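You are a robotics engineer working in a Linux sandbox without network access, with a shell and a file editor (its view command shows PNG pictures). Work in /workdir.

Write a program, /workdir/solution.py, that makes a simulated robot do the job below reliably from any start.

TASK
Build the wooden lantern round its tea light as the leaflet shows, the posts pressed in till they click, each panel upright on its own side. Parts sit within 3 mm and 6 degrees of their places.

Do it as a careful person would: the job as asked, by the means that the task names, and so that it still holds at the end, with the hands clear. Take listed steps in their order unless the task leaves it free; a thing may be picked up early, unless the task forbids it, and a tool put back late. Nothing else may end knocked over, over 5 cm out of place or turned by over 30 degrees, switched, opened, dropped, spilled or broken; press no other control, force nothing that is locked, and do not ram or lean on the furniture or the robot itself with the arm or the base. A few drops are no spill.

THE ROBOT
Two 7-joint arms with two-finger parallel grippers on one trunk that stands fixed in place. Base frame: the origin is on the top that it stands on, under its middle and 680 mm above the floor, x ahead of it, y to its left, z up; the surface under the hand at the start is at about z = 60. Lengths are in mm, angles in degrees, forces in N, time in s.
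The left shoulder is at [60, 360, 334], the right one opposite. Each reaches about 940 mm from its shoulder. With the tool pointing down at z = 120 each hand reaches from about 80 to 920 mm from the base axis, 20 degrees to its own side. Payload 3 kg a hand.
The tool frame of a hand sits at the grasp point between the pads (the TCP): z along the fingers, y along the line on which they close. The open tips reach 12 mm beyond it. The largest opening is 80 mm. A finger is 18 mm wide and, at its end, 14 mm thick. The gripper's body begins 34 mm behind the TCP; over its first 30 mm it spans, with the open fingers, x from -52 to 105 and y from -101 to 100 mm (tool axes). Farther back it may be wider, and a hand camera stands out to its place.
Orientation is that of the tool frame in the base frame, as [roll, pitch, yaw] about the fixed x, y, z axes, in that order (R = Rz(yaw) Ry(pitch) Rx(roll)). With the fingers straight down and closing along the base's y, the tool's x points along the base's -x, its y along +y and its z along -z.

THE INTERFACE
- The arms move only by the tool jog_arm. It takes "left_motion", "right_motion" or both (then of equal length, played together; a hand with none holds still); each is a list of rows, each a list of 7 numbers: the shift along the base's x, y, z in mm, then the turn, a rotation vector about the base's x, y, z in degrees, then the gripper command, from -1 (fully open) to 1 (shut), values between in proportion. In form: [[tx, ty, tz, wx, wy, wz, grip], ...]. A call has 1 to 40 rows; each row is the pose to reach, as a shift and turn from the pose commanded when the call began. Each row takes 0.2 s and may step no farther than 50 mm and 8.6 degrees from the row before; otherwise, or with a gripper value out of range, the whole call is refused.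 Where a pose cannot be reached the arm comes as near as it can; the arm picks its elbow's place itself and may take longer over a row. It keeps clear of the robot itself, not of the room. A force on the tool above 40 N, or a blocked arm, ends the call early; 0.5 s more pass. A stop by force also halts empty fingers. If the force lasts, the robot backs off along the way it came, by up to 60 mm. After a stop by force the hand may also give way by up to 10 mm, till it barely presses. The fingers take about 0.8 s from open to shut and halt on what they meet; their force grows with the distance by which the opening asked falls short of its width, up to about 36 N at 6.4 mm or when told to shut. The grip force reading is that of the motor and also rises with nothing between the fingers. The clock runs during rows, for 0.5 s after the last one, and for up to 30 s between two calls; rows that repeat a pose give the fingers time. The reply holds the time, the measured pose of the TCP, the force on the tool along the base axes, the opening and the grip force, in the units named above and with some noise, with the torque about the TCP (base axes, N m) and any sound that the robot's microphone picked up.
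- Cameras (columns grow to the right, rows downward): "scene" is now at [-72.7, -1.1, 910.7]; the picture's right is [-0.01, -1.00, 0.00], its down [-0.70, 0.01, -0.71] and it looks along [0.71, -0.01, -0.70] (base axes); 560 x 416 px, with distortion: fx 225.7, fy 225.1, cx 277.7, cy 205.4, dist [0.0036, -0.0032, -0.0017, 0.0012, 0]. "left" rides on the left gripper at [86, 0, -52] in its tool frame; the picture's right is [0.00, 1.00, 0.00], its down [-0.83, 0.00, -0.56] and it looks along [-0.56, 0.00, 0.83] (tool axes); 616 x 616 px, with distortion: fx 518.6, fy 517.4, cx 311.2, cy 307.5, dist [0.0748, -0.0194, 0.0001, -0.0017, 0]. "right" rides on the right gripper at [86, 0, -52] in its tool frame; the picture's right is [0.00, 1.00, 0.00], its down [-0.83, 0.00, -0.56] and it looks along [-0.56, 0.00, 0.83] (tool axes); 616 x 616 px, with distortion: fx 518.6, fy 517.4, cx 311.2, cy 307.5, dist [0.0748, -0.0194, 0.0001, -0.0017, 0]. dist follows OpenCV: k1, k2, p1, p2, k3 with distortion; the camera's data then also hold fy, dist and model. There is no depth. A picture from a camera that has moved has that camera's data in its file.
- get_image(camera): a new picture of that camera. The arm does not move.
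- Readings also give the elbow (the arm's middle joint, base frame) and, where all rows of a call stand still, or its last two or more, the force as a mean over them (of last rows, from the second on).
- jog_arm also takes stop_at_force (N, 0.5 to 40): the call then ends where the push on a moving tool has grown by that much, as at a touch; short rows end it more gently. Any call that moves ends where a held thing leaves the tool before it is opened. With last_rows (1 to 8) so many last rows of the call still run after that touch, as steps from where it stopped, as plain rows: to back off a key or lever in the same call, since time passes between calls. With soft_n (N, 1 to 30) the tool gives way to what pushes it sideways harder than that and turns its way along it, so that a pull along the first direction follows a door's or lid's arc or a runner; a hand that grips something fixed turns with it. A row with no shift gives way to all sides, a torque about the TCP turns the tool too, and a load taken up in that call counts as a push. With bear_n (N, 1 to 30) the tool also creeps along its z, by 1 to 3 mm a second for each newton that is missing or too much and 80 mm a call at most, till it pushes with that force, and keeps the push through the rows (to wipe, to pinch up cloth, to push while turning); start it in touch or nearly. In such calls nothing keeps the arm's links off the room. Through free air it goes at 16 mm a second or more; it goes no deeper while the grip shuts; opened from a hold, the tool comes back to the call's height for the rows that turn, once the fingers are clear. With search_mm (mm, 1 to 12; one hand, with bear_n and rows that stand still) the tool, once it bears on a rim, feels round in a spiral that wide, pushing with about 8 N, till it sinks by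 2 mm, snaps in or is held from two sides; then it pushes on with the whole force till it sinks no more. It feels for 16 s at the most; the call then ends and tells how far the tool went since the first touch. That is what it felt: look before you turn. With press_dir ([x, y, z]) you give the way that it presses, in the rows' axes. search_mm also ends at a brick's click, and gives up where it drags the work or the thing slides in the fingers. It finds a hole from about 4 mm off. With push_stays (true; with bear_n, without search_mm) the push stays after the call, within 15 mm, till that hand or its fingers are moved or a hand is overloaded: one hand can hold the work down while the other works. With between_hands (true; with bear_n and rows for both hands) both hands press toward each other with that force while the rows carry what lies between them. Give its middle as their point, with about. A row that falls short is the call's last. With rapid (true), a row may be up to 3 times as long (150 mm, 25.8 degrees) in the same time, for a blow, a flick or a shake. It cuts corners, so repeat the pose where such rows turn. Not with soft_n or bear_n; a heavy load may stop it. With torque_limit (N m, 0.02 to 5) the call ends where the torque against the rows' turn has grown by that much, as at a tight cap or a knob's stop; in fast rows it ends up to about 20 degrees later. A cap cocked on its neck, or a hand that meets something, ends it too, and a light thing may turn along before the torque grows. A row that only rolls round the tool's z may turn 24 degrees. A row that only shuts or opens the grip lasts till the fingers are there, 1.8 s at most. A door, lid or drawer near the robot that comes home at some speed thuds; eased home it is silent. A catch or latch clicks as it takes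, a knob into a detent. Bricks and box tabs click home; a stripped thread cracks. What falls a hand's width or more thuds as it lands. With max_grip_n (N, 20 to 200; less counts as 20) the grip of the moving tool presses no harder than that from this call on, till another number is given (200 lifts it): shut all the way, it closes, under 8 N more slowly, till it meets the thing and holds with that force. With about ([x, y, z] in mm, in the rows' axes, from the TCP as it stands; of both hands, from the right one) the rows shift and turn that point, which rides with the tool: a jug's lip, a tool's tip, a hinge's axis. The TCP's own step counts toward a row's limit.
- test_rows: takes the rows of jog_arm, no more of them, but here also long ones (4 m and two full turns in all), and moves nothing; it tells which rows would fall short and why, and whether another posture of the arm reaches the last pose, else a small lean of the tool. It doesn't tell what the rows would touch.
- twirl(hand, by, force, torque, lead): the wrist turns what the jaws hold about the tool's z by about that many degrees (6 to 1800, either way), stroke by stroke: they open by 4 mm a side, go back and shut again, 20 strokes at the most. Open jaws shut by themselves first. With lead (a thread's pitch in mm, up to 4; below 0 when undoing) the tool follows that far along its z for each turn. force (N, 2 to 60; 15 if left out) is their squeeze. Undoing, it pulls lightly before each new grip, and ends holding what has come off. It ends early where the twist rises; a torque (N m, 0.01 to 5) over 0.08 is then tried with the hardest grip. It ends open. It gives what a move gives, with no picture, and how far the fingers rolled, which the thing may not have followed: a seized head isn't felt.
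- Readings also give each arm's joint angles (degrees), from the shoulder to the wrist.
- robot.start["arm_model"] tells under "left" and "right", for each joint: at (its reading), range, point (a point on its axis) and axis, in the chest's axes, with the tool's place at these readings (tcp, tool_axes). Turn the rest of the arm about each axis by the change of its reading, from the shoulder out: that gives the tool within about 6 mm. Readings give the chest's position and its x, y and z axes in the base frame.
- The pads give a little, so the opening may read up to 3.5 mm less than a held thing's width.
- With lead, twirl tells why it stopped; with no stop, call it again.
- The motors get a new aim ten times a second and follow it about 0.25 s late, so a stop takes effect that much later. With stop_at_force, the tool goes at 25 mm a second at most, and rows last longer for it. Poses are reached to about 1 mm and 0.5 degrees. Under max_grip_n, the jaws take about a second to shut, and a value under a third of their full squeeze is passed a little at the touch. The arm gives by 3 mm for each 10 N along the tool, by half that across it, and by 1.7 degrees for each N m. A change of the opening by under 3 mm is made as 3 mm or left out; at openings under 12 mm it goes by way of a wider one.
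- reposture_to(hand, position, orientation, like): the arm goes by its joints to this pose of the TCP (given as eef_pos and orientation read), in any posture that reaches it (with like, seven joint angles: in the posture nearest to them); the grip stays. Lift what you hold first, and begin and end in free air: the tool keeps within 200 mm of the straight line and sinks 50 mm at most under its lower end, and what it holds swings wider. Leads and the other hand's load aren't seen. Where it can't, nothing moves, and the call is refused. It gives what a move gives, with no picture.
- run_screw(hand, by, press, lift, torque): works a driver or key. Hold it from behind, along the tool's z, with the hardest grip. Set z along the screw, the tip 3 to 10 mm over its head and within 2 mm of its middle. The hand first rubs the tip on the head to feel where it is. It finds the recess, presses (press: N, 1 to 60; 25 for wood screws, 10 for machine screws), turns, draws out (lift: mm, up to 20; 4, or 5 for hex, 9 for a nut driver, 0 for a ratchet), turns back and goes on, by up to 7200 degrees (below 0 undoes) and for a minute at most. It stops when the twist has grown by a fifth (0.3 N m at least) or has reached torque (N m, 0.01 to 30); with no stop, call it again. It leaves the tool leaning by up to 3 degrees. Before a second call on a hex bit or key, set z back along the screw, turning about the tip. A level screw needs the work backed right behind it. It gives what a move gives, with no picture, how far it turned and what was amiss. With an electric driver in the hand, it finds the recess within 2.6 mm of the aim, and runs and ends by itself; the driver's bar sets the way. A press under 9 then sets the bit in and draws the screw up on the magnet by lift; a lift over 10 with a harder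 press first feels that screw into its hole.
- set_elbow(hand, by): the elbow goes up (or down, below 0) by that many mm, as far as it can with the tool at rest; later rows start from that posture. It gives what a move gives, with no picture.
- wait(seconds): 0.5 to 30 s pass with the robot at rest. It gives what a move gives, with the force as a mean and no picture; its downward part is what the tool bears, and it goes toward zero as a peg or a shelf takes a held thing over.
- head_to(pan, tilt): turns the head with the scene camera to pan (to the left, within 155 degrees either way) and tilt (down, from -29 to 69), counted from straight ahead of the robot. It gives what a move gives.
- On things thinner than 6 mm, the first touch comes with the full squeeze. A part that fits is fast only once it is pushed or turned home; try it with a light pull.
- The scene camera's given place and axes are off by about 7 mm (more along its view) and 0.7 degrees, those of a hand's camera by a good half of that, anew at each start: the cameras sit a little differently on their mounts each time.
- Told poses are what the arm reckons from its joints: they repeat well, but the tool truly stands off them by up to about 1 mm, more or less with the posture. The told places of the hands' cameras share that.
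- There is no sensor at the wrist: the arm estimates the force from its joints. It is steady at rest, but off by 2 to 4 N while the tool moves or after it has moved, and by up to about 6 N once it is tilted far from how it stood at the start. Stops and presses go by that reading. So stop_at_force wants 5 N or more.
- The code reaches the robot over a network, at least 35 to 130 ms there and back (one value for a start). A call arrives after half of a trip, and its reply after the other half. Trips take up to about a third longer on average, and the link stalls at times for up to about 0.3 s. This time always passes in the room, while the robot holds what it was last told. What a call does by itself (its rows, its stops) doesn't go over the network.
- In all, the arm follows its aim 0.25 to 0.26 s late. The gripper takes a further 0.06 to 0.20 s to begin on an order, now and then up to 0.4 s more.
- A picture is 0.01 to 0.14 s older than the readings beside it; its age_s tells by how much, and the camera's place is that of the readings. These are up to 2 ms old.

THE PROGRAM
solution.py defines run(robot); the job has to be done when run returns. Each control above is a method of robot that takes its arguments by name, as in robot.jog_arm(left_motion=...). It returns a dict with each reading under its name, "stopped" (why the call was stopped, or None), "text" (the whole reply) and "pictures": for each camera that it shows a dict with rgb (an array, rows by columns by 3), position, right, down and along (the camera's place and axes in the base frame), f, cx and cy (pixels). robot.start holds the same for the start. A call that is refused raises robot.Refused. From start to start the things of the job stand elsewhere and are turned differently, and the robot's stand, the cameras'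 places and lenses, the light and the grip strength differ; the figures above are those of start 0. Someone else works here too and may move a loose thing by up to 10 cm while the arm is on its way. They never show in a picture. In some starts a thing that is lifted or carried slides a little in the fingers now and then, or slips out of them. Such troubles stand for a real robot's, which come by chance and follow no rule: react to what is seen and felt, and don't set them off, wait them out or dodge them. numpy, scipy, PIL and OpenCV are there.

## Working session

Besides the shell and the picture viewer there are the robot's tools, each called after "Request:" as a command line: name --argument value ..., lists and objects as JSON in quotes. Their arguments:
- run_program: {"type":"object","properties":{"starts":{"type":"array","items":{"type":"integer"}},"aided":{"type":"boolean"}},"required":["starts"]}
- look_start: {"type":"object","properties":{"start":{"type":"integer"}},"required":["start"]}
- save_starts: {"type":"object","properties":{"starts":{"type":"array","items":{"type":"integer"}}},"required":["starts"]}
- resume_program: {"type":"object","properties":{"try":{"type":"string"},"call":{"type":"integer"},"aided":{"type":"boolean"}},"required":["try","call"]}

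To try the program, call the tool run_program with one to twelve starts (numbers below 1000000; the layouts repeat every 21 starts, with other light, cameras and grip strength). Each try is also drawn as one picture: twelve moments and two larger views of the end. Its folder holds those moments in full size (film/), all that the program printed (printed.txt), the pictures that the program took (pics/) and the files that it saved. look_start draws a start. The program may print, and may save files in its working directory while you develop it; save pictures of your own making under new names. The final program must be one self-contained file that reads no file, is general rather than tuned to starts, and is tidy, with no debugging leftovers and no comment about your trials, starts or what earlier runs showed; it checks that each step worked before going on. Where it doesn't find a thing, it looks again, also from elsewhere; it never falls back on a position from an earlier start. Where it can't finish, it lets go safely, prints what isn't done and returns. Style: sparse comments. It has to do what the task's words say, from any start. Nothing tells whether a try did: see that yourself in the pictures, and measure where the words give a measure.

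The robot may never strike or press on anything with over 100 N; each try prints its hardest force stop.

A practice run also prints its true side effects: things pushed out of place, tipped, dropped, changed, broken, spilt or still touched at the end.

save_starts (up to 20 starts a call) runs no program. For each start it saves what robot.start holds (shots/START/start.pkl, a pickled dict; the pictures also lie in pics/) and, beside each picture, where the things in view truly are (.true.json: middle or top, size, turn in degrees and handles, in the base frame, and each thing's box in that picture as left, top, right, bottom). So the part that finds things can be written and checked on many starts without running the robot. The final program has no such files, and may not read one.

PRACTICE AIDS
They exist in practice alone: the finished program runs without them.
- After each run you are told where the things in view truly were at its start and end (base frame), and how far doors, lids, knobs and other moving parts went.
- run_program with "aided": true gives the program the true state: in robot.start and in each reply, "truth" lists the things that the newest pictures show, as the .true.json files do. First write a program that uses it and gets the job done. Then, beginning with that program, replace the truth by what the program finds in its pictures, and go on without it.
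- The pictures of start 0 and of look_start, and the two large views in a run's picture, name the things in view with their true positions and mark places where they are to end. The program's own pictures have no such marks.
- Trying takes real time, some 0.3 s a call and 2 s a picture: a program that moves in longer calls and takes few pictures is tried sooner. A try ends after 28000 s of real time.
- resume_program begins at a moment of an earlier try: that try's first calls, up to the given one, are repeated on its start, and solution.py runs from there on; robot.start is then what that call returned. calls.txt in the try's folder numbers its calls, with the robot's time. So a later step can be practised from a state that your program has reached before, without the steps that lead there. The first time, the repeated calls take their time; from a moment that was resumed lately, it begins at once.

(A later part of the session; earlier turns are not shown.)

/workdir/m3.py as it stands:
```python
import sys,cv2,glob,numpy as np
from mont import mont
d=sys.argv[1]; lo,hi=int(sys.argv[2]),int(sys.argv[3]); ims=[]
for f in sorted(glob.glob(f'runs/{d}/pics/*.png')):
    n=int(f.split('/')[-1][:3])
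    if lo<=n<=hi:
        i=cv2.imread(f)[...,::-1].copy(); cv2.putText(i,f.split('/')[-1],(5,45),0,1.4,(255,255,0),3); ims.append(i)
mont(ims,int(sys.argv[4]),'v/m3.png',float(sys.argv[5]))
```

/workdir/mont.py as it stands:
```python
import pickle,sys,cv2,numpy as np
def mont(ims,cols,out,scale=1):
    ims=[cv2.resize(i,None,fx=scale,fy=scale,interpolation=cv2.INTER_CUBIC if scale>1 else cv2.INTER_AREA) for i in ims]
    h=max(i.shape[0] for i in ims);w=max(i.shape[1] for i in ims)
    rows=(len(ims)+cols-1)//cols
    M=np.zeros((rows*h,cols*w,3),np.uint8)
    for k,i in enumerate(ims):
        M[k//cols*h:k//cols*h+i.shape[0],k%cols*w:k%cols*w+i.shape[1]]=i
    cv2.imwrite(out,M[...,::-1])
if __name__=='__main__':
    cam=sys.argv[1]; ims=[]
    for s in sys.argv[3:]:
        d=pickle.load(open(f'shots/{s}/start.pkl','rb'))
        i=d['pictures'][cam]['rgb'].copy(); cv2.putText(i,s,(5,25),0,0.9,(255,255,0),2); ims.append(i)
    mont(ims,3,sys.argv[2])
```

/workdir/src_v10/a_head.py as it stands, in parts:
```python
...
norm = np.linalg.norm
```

View /workdir/v/m3.png

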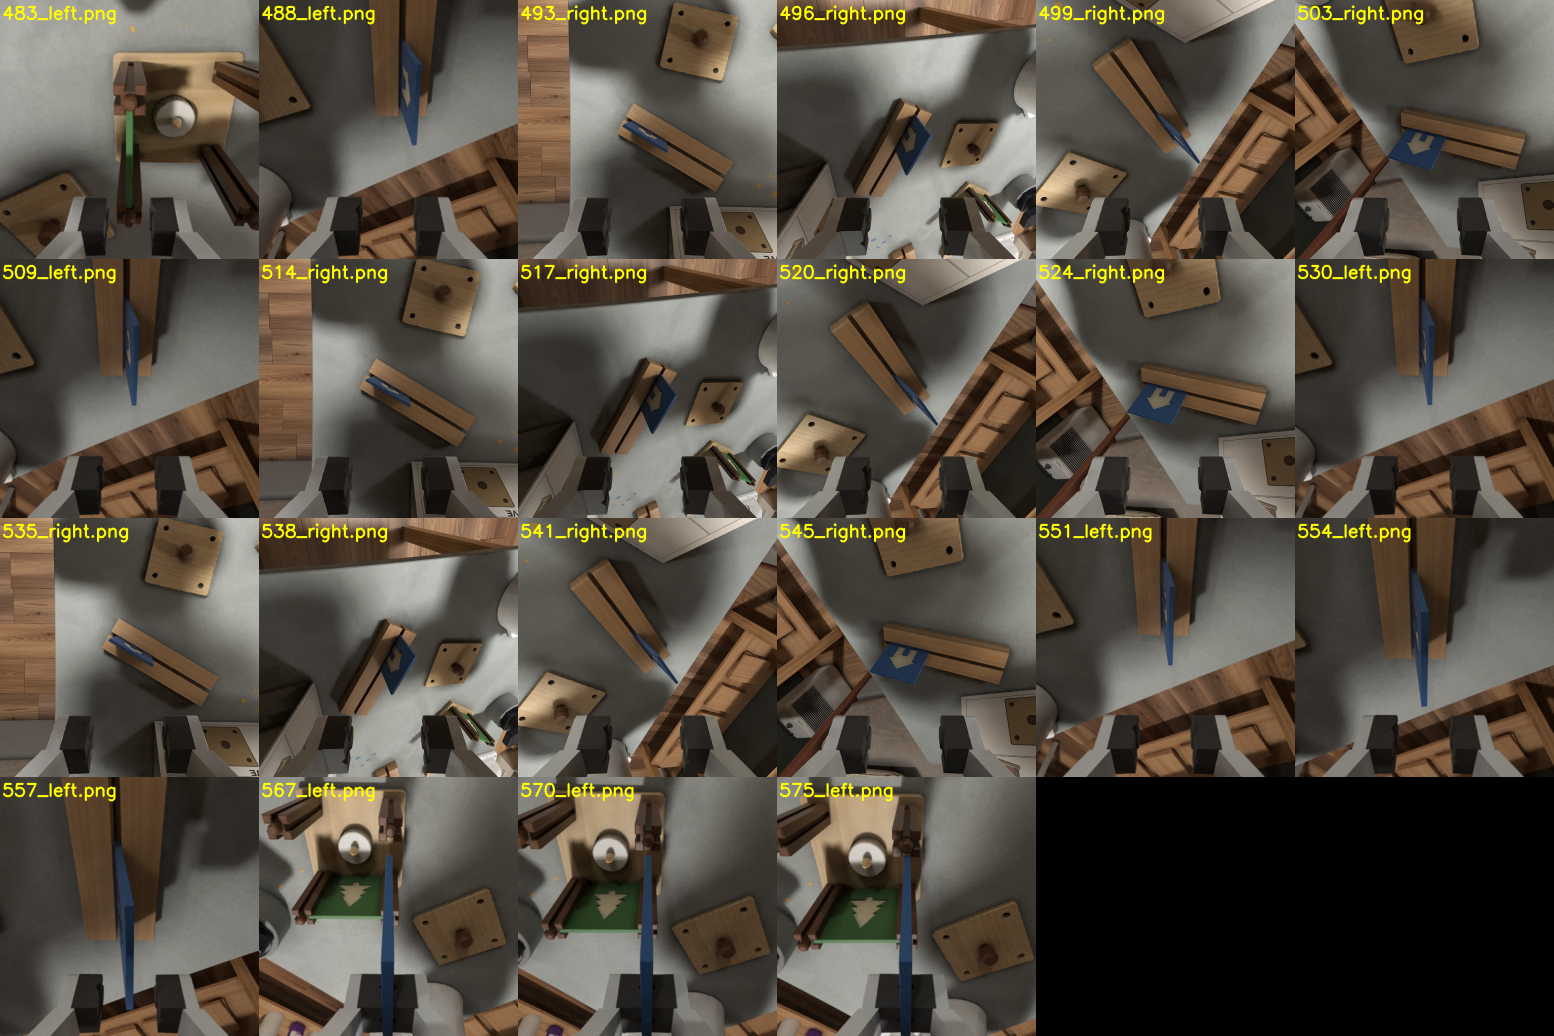

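```bash
cd /workdir && cat src/g_job.py
```

```text
# ---------------------------------------------------------------- ways to hold the parts

Grip = collections.namedtuple("Grip", "pose width opening cost")
Handling = collections.namedtuple("Handling", "height width opening turns yaws tilts entry force")
HANDLING = {
    "spot": Handling(16.5, 0, 0, 4, (0, 30, 60), (0, 15, 30, 45, 58), 0, FULL_SQUEEZE),  # pressed on with shut fingers
    "tea light": Handling(18.8, 37, 56, 12, (0,), (0, 10, 20, 28, 36), 4, 20),  # thin plastic
    "post": Handling(89, 18, 38, 4, (0,), (0, 10, 20, 30, 40), 8, FULL_SQUEEZE),
    "roof": Handling(24, 24, 46, 4, (0, 30, 60), (0, 12, 24), 8, FULL_SQUEEZE),
    **{name: Handling(82, 4, 24, 2, (0,), (0, 9, 18), 90, 30) for name in PANELS},
}
FLAT = turn(X * 90), turn(X * -90)
PANEL_RIM = np.vstack([lattice((-24, 0, 24), [0], (7, 82)), lattice((-29, 29), [0], (16, 45, 74))])
SPARE = {  # for fallen parts: points to hold, tool axes to swing round from, depths short of the points, width, opening
    "post": [(np.outer((20, 38, 56, 74, 89), Z), [DOWN], (0, 4, 8), 18, 34)],
    "tea light": [([Z * 8.5], [DOWN], (0, 4, 8, 12), 37, 54), ([Z * 20.5], [DOWN], [0], 37, 54),
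                  ([[18, 0, 8.5]], FLAT, [0], 17, 30)],
    "roof": [([Z * 24], [DOWN], [0], 24, 46), (lattice([50], (-30, 0, 30), [3]), FLAT, [0], 6, 26)],
    **{name: [(np.outer((14, 30, 45, 60, 75), Z), [turn(Z * 90)], (3, 6, 8, 9, 10), 73, 80),
              (PANEL_RIM, [DOWN], [0], 4, 22)] for name in PANELS},
}


def columns(grips):
    return Grip(*map(np.array, zip(*grips)))


@functools.cache
def turnings(kind):
    n = HANDLING[kind].turns
    return np.array([pose(yaw=360 * k / n) for k in range(n)])


@functools.cache
def working_grips(kind):
    """Tool poses in the part's frame from above; on low things the lower corner of the fingertips keeps its height."""
    how, grips = HANDLING[kind], []
    for yaw, tilt in itertools.product(how.yaws, sorted({sign * tilt for tilt in how.tilts for sign in (1, -1)})):
        axes = turn(Z * yaw) @ DOWN @ turn(Y * tilt)
        rise = (np.abs(axes[2]) @ [9.5, 0, 11.5] - 11.5) * (how.height < 20)
        grips.append(Grip(pose(Z * (how.height + rise), axes=axes), how.width, how.opening, 0.0))
    return grips


@functools.cache
def all_grips(kind, spare):
    grips = list(working_grips(kind))
    for points, frames, backs, width, opening in SPARE[kind] if spare else ():
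        for point, axes, pitch, back in itertools.product(points, frames, range(0, 360, 15), backs):
            T = pose(point, axes=axes @ turn(Y * pitch)) @ pose(-Z * back)
            if not Thing("hand", T, hand_shape(opening)).holds(SHAPES[kind].cloud, 2).any():
                grips.append(Grip(T, width, opening, 2 + back / 3))
    return [grip._replace(pose=turning @ grip.pose) for grip in grips for turning in turnings(kind)]


def swept(opening):
    """The room that a hand takes up while it comes or goes along its fingers."""
    return hand_shape(round(opening)).boxes + [0, 0, -35, 0, 0, 35]


def separation(T, boxes, others):
    """The least gap between some boxes and others that stand in each of the poses T."""
    own, theirs = np.broadcast_to(np.eye(3), (len(T), 3, 3)), T[:, :3, :3].transpose(0, 2, 1)
    axes = np.concatenate([own, theirs, np.cross(own[:, :, None], theirs[:, None]).reshape(-1, 9, 3)], 1)
    axes /= norm(axes, axis=2, keepdims=True) + 1e-6
    local = axes @ T[:, :3, :3]
    apart = (axes @ boxes[:, :3].T)[..., None] - (local @ others[:, :3].T + axes @ T[:, :3, 3:])[:, :, None]
    extent = (np.abs(axes) @ boxes[:, 3:].T)[..., None] + (np.abs(local) @ others[:, 3:].T)[:, :, None]
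    return (np.abs(apart) - extent).max(1).min((1, 2))


def crowding(held, takers):
    """What it costs to take a part by each of some grips while the other hand holds it."""
    gaps = np.zeros(len(takers.cost))
    for opening in set(takers.opening):
        alike = takers.opening == opening
        gaps[alike] = separation(inv(held.pose) @ takers.pose[alike], swept(min(held.width + 15, 80)), swept(opening))
    return np.where(gaps > 8, 8 * ramp(gaps, 30, 8) ** 2, np.inf)


# ---------------------------------------------------------------- planning the steps

SEATS = {
    "tea light": [pose(Z * RECESS_FLOOR)],
    "post": [pose([*corner, BASE_TOP - TENON]) for corner in CORNERS],
    "roof": [pose(Z * (BASE_TOP - TENON + POST_BODY_TOP))],
    **{name: [pose(turn(Z * a) @ [PITCH, 0, BASE_TOP], a + 90) for a in (0, 90, 180, 270)] for name in PANELS},
}
STEPS = ("tea light", *["post"] * 4, *PANELS, "roof")
SIDE_FROM_FIR = {"fir": 0, "house": 1, "heart": 2, "star": 3}  # as in the leaflet: anticlockwise, seen from above
STANDOFF, HAND_OVER_COST = 110.0, 10.0

Plan = collections.namedtuple("Plan", "cost arm thing grip q seat")


def tools_at(kind, poses, grips):
    """The tool's pose for each grip, each pose of the part and each of its turnings."""
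    return np.array(poses)[:, None] @ turnings(kind) @ columns(grips).pose[:, None, None]


def approach(goals):
    return [goals @ pose(-Z * back) for back in (STANDOFF, 45, 0)]


def slant(tools):
    return np.degrees(np.arccos(np.clip(-tools[..., 2, 2], -1, 1)))


def hover_height(kind):
    """How high above its seat a part arrives."""
    return max(HANDLING[kind].entry + 35, 130 - SEATS[kind][0][2, 3])


def argmin(cost):
    return np.unravel_index(cost.argmin(), cost.shape)


def cheapest(plans):
    """The best of the plans that can be carried out, if there is one."""
    return min((plan for plan in plans if plan and np.isfinite(plan.cost)), key=lambda plan: plan.cost, default=None)


def turned_grip(kind, index, turning):
    grip = working_grips(kind)[index]
    return grip._replace(pose=turnings(kind)[turning] @ grip.pose)


def held_by(arm):
    return Grip(inv(arm.grip), arm.hold, arm.hold + 15, 0.0)


class Planner:
    def __init__(self, world, arms, lantern):
        self.world, self.arms, self.lantern = world, arms, lantern
        self.fitted, self.setbacks, self.rng = [], 0, np.random.default_rng(0)
        kit = np.vstack([thing.cloud for thing in world.but() if abs(thing.at[1]) < AREA[1][1]])
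        self.table = lattice(*(np.arange(values.min() + 40, values.max() - 39, 15) for values in kit.T[:2]), [world.z])

    @property
    def todo(self):
        return STEPS[len(self.fitted):]

    def varied(self, cost):
        """After setbacks, other ways than the cheapest get their turn."""
        return cost + self.rng.random(cost.shape) * min(max(self.setbacks - 1, 0), 5)

    def pick_costs(self, arm, things):
        kind = things[0].kind
        goals = tools_at(kind, [thing.T for thing in things], working_grips(kind))
        cost, q = arm.obstacles().stations(approach(goals) + [shifted(goals, Z * 50)], HANDLING[kind].opening)
        return cost + slant(goals) / 16, q

    def place_costs(self, arm, kind, seats, grips, *left_out):
        goals = tools_at(kind, seats, grips)
        path = [shifted(goals, Z * f * hover_height(kind)) for f in (1, 0.4, 0)]
        cost, q = arm.obstacles(*left_out).stations(path, np.minimum(columns(grips).width + 15, 80)[:, None, None])
        return cost + slant(goals) / 16, q

    def open_seats(self, kind):
        sides = dict(self.fitted)
        if kind in PANELS and "fir" in sides:
            return [(sides["fir"] + SIDE_FROM_FIR[kind]) % 4]
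        return [k for k in range(len(SEATS[kind])) if (kind, k) not in self.fitted]

    def seat_poses(self, kind):
        return [self.lantern.T @ SEATS[kind][k] for k in self.open_seats(kind)]

    def outlook(self, sites):
        """What the steps to come would cost, for each site of the lantern and each side that the fir may take."""
        total = np.zeros((len(sites), 4))
        for kind in dict.fromkeys(self.todo):
            things, indices = self.world.all(kind), self.open_seats(kind)
            seats = [site @ SEATS[kind][k] for site in sites for k in indices]
            cost = np.full(len(seats), 100.0 if kind == self.todo[0] else 20.0)
            for arm in self.arms if things else ():
                picks = self.pick_costs(arm, things)[0].min((1, 2))
                usable = picks < min(picks.min() + 6, np.inf)
                if usable.any():
                    grips = list(itertools.compress(working_grips(kind), usable))
                    places = self.place_costs(arm, kind, seats, grips, self.lantern, *things)[0]
                    cost = np.minimum(cost, (picks[usable, None] + places.min(2)).min(0))
            cost = cost.reshape(len(sites), -1)
            if kind in PANELS and len(indices) == 4:
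                total += np.roll(cost, -SIDE_FROM_FIR[kind], 1)
            else:
                total += cost.sum(1, keepdims=True)
        return total

    def next_seats(self):
        kind = self.todo[0]
        return [self.outlook([self.lantern.T])[0].argmin()] if kind == "fir" else self.open_seats(kind)

    def plan_fetch(self):
        """The best way to fetch the next part; of several seats, the most awkward one is filled first."""
        kind, indices = self.todo[0], self.next_seats()
        things, grips = self.world.all(kind), working_grips(kind)
        seats, plans = [self.lantern.T @ SEATS[kind][k] for k in indices], collections.defaultdict(list)
        for arm in self.arms:
            picks, q = self.pick_costs(arm, things)
            picks = self.varied(picks + np.abs(q - arm.q).max(3) / 400)
            places = self.place_costs(arm, kind, seats, grips, *things[:kind != "post"])[0].min(2)
            for index, place in zip(indices, places.T):
                cost = picks + place[:, None, None]
                g, t, s = argmin(cost)
                plans[index].append(Plan(cost.min(), arm, things[t], turned_grip(kind, g, s), q[g, t, s], index))
        return max(filter(None, map(cheapest, plans.values())), key=lambda plan: plan.cost, default=None)

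    def takeovers(self, arm, thing, held, depth):
        """The grips by which the other hand may take a part, and what each costs for each way that it is held."""
        takers = [grip for grip in all_grips(thing.kind, depth > 1) if grip.cost < 3.1]
        onward = columns(takers).cost + self.onward(arm.other, thing, takers, depth - 1)
        return takers, HAND_OVER_COST + onward + [crowding(grip, columns(takers)) for grip in held]

    def onward(self, arm, thing, held, depth):
        """For each way of holding a part: the cost of seating it, with up to `depth` hand-overs."""
        cost, upright = np.full(len(held), np.inf), slant(columns(held).pose) < 62
        if upright.any():
            grips = list(itertools.compress(held, upright))
            cost[upright] = self.place_costs(arm, thing.kind, self.seat_poses(thing.kind), grips, thing)[0].min((1, 2))
        return np.minimum(cost, self.takeovers(arm, thing, held, depth)[1].min(1)) if depth else cost

    def plan_rescue(self, thing):
        """The best way to take up a fallen part so that it can be brought to its seat."""
        grips = [grip for grip in all_grips(thing.kind, True) if slant(thing.T @ grip.pose) < 62]
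        goals, picks = thing.T @ columns(grips).pose, []
        for arm in self.arms:
            cost, q = arm.obstacles().stations(approach(goals), columns(grips).opening)
            picks.append((arm, self.varied(cost + columns(grips).cost + slant(goals) / 16), q))
        best = None
        for depth, (arm, cost, q) in itertools.product((1, 2), picks):
            usable = cost.argsort()[:min(150, np.isfinite(cost).sum())]
            if len(usable) and (not best or best.cost > depth * HAND_OVER_COST * (depth > 1) + 8):
                total = cost[usable] + self.onward(arm, thing, [grips[k] for k in usable], depth)
                k = usable[total.argmin()]
                best = cheapest([best, Plan(total.min(), arm, thing, grips[k], q[k], None)])
        return best

    def plan_hand_over(self, giver):
        """The posture in which to offer the part, and the other hand's plan for taking it."""
        thing, taker, rng, options = giver.load, giver.other, self.rng, []
        takers, cost = self.takeovers(giver, thing, [giver_grip := held_by(giver)], 1)
        if not np.isfinite(cost.min()):
            takers, cost = self.takeovers(giver, thing, [giver_grip], 2)
        cost, room = self.varied(cost[0]), giver.obstacles()
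        for k in cost.argsort()[:min(4, np.isfinite(cost).sum())]:
            axes = Rotation.random(3000, random_state=rng).as_matrix()
            axes = axes[(giver.side * axes[:, 1] @ (giver_grip.pose[:3, 2] - takers[k].pose[:3, 2])).argsort()[:300]]
            spots = rng.uniform([280, -200, self.world.z + 150], [680, 200, self.world.z + 420], (len(axes), 3))
            parts = np.array([pose(spot, axes=R) for spot, R in zip(spots, axes)]) @ pose(-thing.shape.middle)
            give, give_q = room.stations([parts @ giver_grip.pose @ pose(-Z * back) for back in (0, 70)], giver.width)
            take, take_q = taker.obstacles().stations(approach(parts @ takers[k].pose), takers[k].opening)
            total = cost[k] + give + take + (spots[:, 2] - self.world.z) / 80
            total += 20 * ramp(room.tree.query(spots)[0], 130, 70)
            options += [(total[n], give_q[n], take_q[n], takers[k]) for n in np.nonzero(np.isfinite(total))[0]]
        for total, give_q, take_q, grip in sorted(options, key=lambda option: option[0])[:60]:
            goal = giver.chain.forward(give_q[None]) @ giver.grip @ grip.pose
            postures = np.vstack([take_q, taker.chain.solve(goal, take_q[None])[0]])
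            if Obstacles(taker, [], give_q).from_arm(postures).min() > 25:
                return give_q, Plan(total, taker, thing, grip, take_q, None)
        raise Blocked(f"the {thing.kind} cannot be handed over")

    def clutter(self, left_out):
        """The points of each other thing on the table."""
        feet = [circle(MAST[0, 3])] + [circle(130, arm.chain.shoulder[:2]) for arm in self.arms]
        return [thing.cloud for thing in self.world.but(left_out)] + [level(foot, self.world.z) for foot in feet]

    def free_spots(self, thing):
        room = cKDTree(np.vstack(self.clutter(thing))[:, :2]).query(self.table[:, :2])[0]
        return self.table[np.argsort(-room)[:60:5]]

    def points_round(self, thing):
        """A grid on the table that starts at a thing's middle."""
        at, steps = thing.middle[:2], lattice(*[range(-315, 316, 15)] * 2, [0])[:, :2]
        points = at + steps[norm(steps, axis=1).argsort()[:1400]]
        bounds = np.vstack([self.table[:, :2], at - 31, at + 31])
        return points[((points > bounds.min(0)) & (points < bounds.max(0))).all(1)]

    def sites(self, thing, spins, apart, shunned=None, winding=False):
        """Places that a thing can slide straight to, well within reach and away from what is shunned.

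        With `winding`, they need only lie on the way to such places."""
        here, others = thing.T, self.clutter(thing)
        cloud, firsts = np.vstack(others), np.cumsum([0, *map(len, others[:-1])])
        tall = np.vstack([MAST[:1, :3], cloud[cloud[:, 2] > self.world.z + 100]])
        sideways, lowest = np.abs(here[2, :3]).argsort()[:2], thing.cloud[:, 2].min()
        beneath = (cloud[:, 2] < lowest + 2) & (lowest > self.world.z + 8)
        points = self.points_round(thing)
        reach = np.array([norm(points - arm.chain.shoulder[:2], axis=1) for arm in self.arms])
        strain = 3 * (ramp(reach, 560, 900) + ramp(reach, 400, 150)) + norm(points - points[0], axis=1) / 1000
        strain += ramp(cdist(points, tall[::5, :2]).min(1), 240, 80)
        if shunned is not None:
            strain += 3 * ramp(cdist(points, shunned[::5, :2]).min(1), 240, 40)

        def room(T):
            gaps = np.abs(apply(inv(T), cloud) - thing.shape.middle) - np.ptp(thing.shape.cloud, axis=0) / 2
            return np.minimum.reduceat(gaps[:, sideways].max(1) + 999 * beneath, firsts)

        def clear(site):
            way = offset(here, site)
            return all((room(nudged(here, way * f)) > needed).all() for f in np.linspace(1, 0.05, 20))

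        spins = spins if thing is self.lantern and len(self.fitted) > 1 else (0,)  # turning it needs a post to hold
        sites, needed, rankings = [], np.minimum(8, room(here) - 1), np.vstack([strain.max(0), strain])
        if winding:
            free = np.array([(room(shifted(here, [*step, 0])) > needed).all() for step in points - points[0]])
            hops = cdist(points, points)
            hops *= (hops < 35) & free & free[:, None]
            rankings = dijkstra(hops, indices=(rankings + np.isinf(dijkstra(hops, indices=0)) * 99).argmin(1))
            rankings[rankings > rankings[:, :1] - 20] = np.inf
        for spin, ranking in itertools.product(spins, rankings):
            chosen = []
            for point in points[ranking.argsort()[:np.isfinite(ranking).sum()]]:
                site = nudged(here, [*(point - points[0]), 0, 0, 0, spin])
                if all(norm(offset(site, other)) > apart for other in sites + chosen) and clear(site):
                    chosen.append(site)
                    if len(chosen) == (2 if len(spins) > 1 else 4):
                        break
            sites += chosen
        return sites

    def plan_moving(self, thing, handles, sites):
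        """How to hold or press on one of the handles so as to slide the thing to the first site that allows it."""
        kind = handles[0].kind
        goals = tools_at(kind, [handle.T for handle in handles], working_grips(kind))
        picks = [self.pick_costs(arm, handles) for arm in self.arms]
        for site in sites:
            way, plans = offset(thing.T, site), []
            for arm, (cost, q) in zip(self.arms, picks):
                best = np.unravel_index(cost.argsort(None)[:200], cost.shape)
                path = [nudged(thing.T, way * f) @ inv(thing.T) @ goals[best] for f in (0.25, 0.5, 0.75, 1)]
                path = [*approach(goals[best]), *path, shifted(path[-1], Z * 60)]
                total = self.varied(cost[best] + arm.obstacles(thing).stations(path, HANDLING[kind].opening)[0])
                g, t, s = np.array(best)[:, total.argmin()]
                plans.append(Plan(total.min(), arm, handles[t], turned_grip(kind, g, s), q[g, t, s], site))
            if cheapest(plans):
                return cheapest(plans)
        return None

    def handles(self, thing):
        """Where to hold the lantern by its newest parts, or else the spots to press on."""
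        if thing is self.lantern and self.fitted:
            return [Thing(kind, thing.T @ SEATS[kind][k]) for kind, k in self.fitted if kind == self.fitted[-1][0]]
        points = level(circle(40, n=8), BASE_TOP) if thing is self.lantern else SPARE[thing.kind][-1][0]
        turns = range(0, 360, 180 if thing.shape.period else 45)
        points = np.unique(np.vstack([apply(thing.T @ pose(yaw=a), points) for a in turns]).round(), axis=0)
        tops = np.where(cdist(points[:, :2], thing.cloud[:, :2]) < 13, thing.cloud[:, 2], -np.inf).max(1)
        on_top = tops - points[:, 2] < (tops - points[:, 2]).min() + 8
        return [Thing("spot", pose(spot)) for spot in np.c_[points[:, :2], tops][on_top]]

    def plan_slide(self, gain):
        """How to slide the lantern to a site that makes the steps to come cheaper by at least `gain`."""
        lantern = self.lantern
        sites = [lantern.T] + self.sites(lantern, (0, -22, 22, -45, 45), 20)
        outlook = self.outlook(sites).min(1)
        note('sites', [(*site[:2, 3].round(), round(yaw_of(site)), cost) for site, cost in sorted(zip(sites, outlook), key=lambda p: p[1])[:6]], outlook[0], len(sites))
        better = [sites[k] for k in outlook.argsort() if outlook[k] < outlook[0] - gain]
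        return better and self.plan_moving(lantern, self.handles(lantern), better)

    def plan_room(self, part):
        """What to slide, the fallen part or the lantern, and how, so that the part can be taken up."""
        def helps(thing, site):
            before = thing.T, part.T
            self.world.put(thing, site)
            plan = self.plan_rescue(part)
            thing.T, part.T = before
            return plan

        options = [(self.lantern, self.sites(self.lantern, (0, -45, 45, -90, 90), 60, part.cloud))]
        in_the_way = cdist(part.cloud, self.lantern.cloud).min() < 110
        first_steps, clutter = collections.deque(options if in_the_way else []), np.vstack(self.clutter(part))
        if part.kind != "roof" or not 35 < lean_of(part.T) < 90:  # a leaning roof would topple onto its knob
            options.insert(0, (part, self.sites(part, (), 45, clutter)))
            first_steps.append((part, self.sites(part, (), 30, clutter, winding=True) + options[0][1]))
        rounds = [(True, option) for option in options]
        if all(thing.fallen for thing in self.world.all(part.kind)):
            first_steps.rotate(self.setbacks)
            rounds += [(False, option) for option in first_steps]
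        for at_once, (thing, sites) in rounds:
            useful = (site for site in sites
                      if norm(offset(thing.T, site)) > 20 and (not at_once or helps(thing, site)))
            if plan := self.plan_moving(thing, self.handles(thing), useful):
                return thing, plan
        return None
```

```bash
cd /workdir && cat > m4.py <<'E'
import sys,cv2,glob,numpy as np
from mont import mont
run=sys.argv[1]; back=int(sys.argv[2]); ims=[]
for d in sorted(glob.glob(f'runs/{run}_start*')):
    fs=sorted(glob.glob(d+'/pics/*.png'),key=lambda f:int(f.split('/')[-1].split('_')[0]))
    b=back
    for a in sys.argv[3:]:
        if a.split(':')[0]==d.split('start')[1]: b=int(a.split(':')[1])
    f=fs[-b]
    i=cv2.imread(f)[...,::-1].copy(); i=(255*(i/255.)**0.75).astype(np.uint8); cv2.putText(i,d.split('start')[1]+' '+f.split('/')[-1][:-4],(5,40),0,1.2,(255,255,0),3); ims.append(i)
mont(ims,4,'v/m4.png',0.62)
E
python m4.py 039 8 276:15
cat > chk.py <<'E'
import re,numpy as np
ends={
267:"base 749,-27,66,81; heart 707,-21,117,80; roof 748,-28,179,171; post 714,21,117,81; post 783,-76,117,81; post 700,-62,117,81; post 797,7,117,80",
268:"base 310,-80,6,-128; fir 277,-54,57,-128; roof 310,-81,119,-38; post 369,-72,57,52; post 302,-21,57,-127; post 318,-139,57,-38; post 251,-88,57,-38",
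269:"base 647,-7,66,95; fir 605,-11,117,-85; roof 647,-7,179,-85; post 685,39,117,95; post 692,-45,117,5; post 601,31,117,96; post 609,-52,117,95",
270:"base 230,-40,6,23; fir 248,-79,57,-157; star 192,-57,57,-67; roof 230,-40,119,-157; post 286,-63,57,-66; post 208,-95,57,-67; post 253,15,57,-67; post 175,-18,57,-157",
271:"base 375,-35,6,-59; house 353,2,57,31; heart 339,-56,57,-59; roof 375,-35,119,31; post 432,-49,57,31; post 317,-20,57,-60; post 389,23,57,-59; post 360,-92,57,-59",
272:"base 661,24,66,35; house 637,59,117,35; heart 627,0,117,125; roof 661,24,179,125; post 602,35,117,124; post 719,14,117,125; post 650,-34,117,125; post 671,83,117,125",
273:"base 719,51,66,61; star 699,15,117,151; heart 682,72,117,61; roof 719,52,179,-29; post 735,-6,117,152; post 776,68,117,61; post 662,35,117,151; post 703,108,117,150",
274:"base 386,-88,6,127; fir 353,-114,57,-53; star 360,-55,57,-143; roof 385,-88,119,-53; post 394,-29,57,-142; post 378,-147,57,-143; post 445,-96,57,-143; post 327,-80,57,-53",
275:"base 627,29,66,-67; heart 588,12,117,113; roof 626,29,179,-157; post 605,-26,117,113; post 649,84,117,114; post 682,7,117,115; post 572,51,117,-66",
276:"base 196,-23,6,-132; house 227,-50,57,-131; star 164,5,57,-131; roof 196,-22,119,138; post 255,-19,57,-43; post 192,37,57,-131; post 199,-82,57,-41; post 137,-26,57,48",
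277:"base 254,-36,6,78; fir 213,-27,57,-102; heart 295,-45,57,-102; roof 254,-36,119,168; post 304,-3,57,-102; post 204,-69,57,-12; post 287,-85,57,-12; post 221,14,57,-102",
278:"base 309,-83,6,84; fir 351,-88,57,-96; heart 267,-79,57,-96; roof 309,-83,119,-6; post 355,-46,57,-96; post 346,-129,57,-96; post 263,-121,57,-96; post 271,-37,57,-96"}
def check(ends):
  for s,t in ends.items():
    it=[(p.split()[0],np.array(p.split()[1].split(','),float)) for p in t.split('; ')]
    b=it[0][1]; a=np.radians(b[3]); R=np.array([[np.cos(a),np.sin(a)],[-np.sin(a),np.cos(a)]])
    worst=0; wa=0; sides={}
    for n,v in it[1:]:
        l=R@(v[:2]-b[:2]); dz=v[2]-b[2]-(113 if n=='roof' else 51)
        if n=='post': e=np.abs(l)-42
        elif n=='roof': e=l
        else: e=np.sort(np.abs(l))-[0,42]; sides[n]=round(np.degrees(np.arctan2(l[1],l[0]))/90)%4
        worst=max(worst,np.linalg.norm([*e,dz])); wa=max(wa,abs((v[3]-b[3]+45)%90-45))
    order={(k-dict(fir=0,house=1,heart=2,star=3)[n])%4 for n,k in sides.items()}
    print(s,f'worst {worst:.1f} mm {wa:.0f} deg', 'order ok' if len(order)==1 else 'ORDER?', sides)
if __name__=='__main__': check(ends)
E
python chk.py
```

```text
267 worst 1.4 mm 1 deg order ok {'heart': 1}
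268 worst 1.0 mm 1 deg order ok {'fir': 3}
269 worst 0.5 mm 1 deg order ok {'fir': 1}
270 worst 1.6 mm 1 deg order ok {'fir': 3, 'star': 2}
271 worst 1.1 mm 1 deg order ok {'house': 2, 'heart': 3}
272 worst 0.9 mm 1 deg order ok {'house': 1, 'heart': 2}
273 worst 1.0 mm 1 deg order ok {'star': 2, 'heart': 1}
274 worst 1.0 mm 1 deg order ok {'fir': 1, 'star': 0}
275 worst 1.0 mm 2 deg order ok {'heart': 3}
276 worst 1.1 mm 1 deg order ok {'house': 1, 'star': 3}
277 worst 1.0 mm 0 deg order ok {'fir': 1, 'heart': 3}
278 worst 0.7 mm 0 deg order ok {'fir': 3, 'heart': 1}
```

View /workdir/v/m4.png

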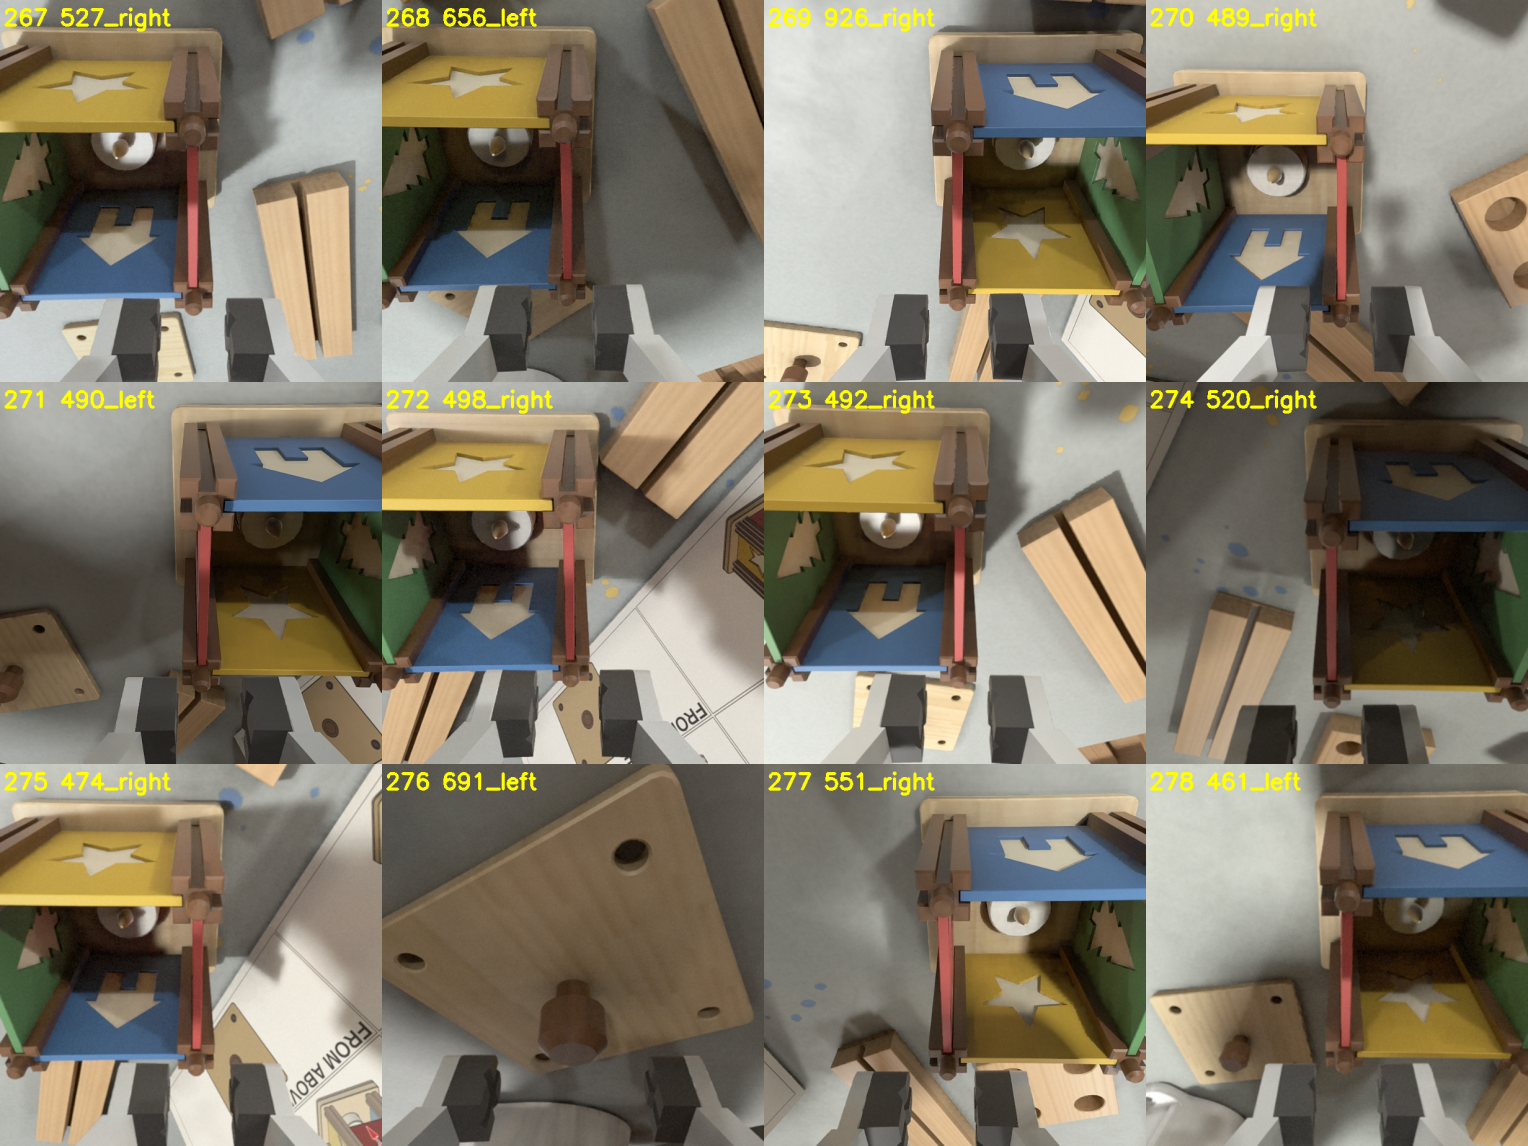

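```bash
cd /workdir && python m3.py 039_start276 677 770 6 0.42 && cp v/m3.png v/m3a.png && ls runs/039_start268/pics/*.png | xargs -n1 basename | tr '\n' ' '
```

```text
000_left.png 000_right.png 000_scene.png 006_left.png 010_left.png 013_left.png 017_left.png 022_right.png 026_right.png 029_right.png 033_right.png 037_right.png 040_right.png 047_left.png 051_left.png 058_left.png 061_left.png 065_left.png 078_left.png 082_left.png 087_left.png 101_left.png 110_right.png 113_right.png 116_right.png 128_right.png 132_right.png 135_right.png 138_right.png 142_right.png 145_right.png 148_right.png 159_right.png 163_right.png 168_right.png 183_right.png 187_right.png 190_right.png 194_right.png 204_right.png 208_right.png 213_right.png 230_right.png 234_right.png 238_right.png 241_right.png 252_right.png 255_right.png 260_right.png 278_right.png 282_right.png 285_right.png 289_right.png 301_left.png 305_left.png 308_left.png 312_left.png 319_right.png 322_right.png 325_right.png 333_left.png 336_left.png 339_left.png 348_left.png 351_left.png 356_left.png 373_left.png 377_left.png 380_left.png 383_left.png 395_left.png 398_left.png 401_left.png 405_left.png 411_right.png 414_right.png 417_right.png 425_left.png 428_left.png 431_left.png 441_left.png 444_left.png 449_left.png 461_left.png 471_left.png 474_left.png 477_left.png 481_left.png 485_left.png 488_left.png 492_left.png 500_left.png 503_left.png 508_left.png 522_left.png 527_left.png 530_left.png 533_left.png 543_left.png 546_left.png 551_left.png 565_left.png 572_right.png 575_right.png 578_right.png 588_right.png 592_right.png 597_right.png 611_right.png 618_left.png 622_left.png 625_left.png 635_left.png 638_left.png 643_left.png 656_left.png 662_left.png 665_left.png 668_left.png 678_left.png 681_left.png 686_left.png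 698_left.png 
```

View /workdir/v/m3a.png

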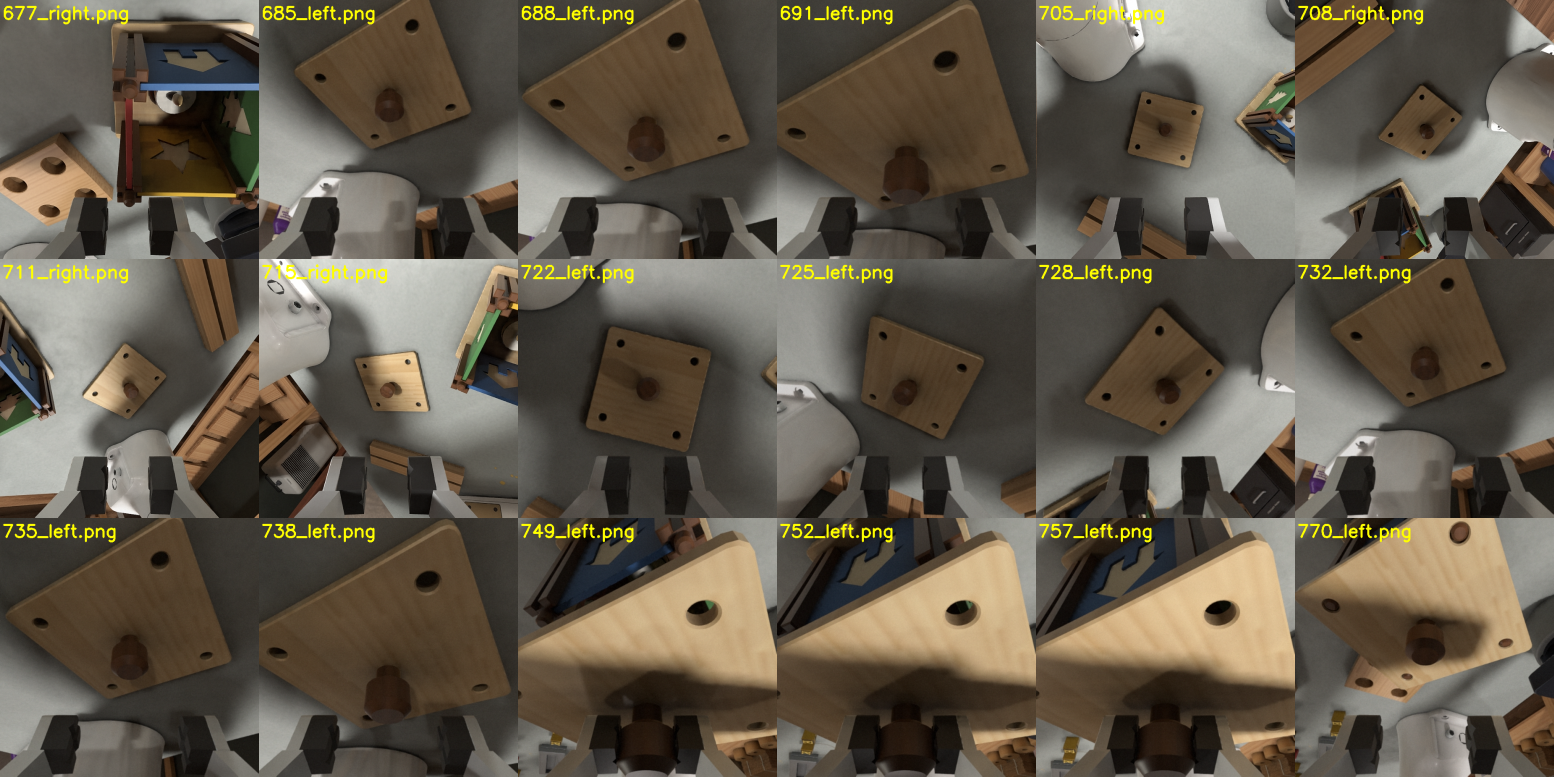

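```bash
cd /workdir && python m3.py 039_start268 395 522 6 0.42
```

```text
(no output)
```

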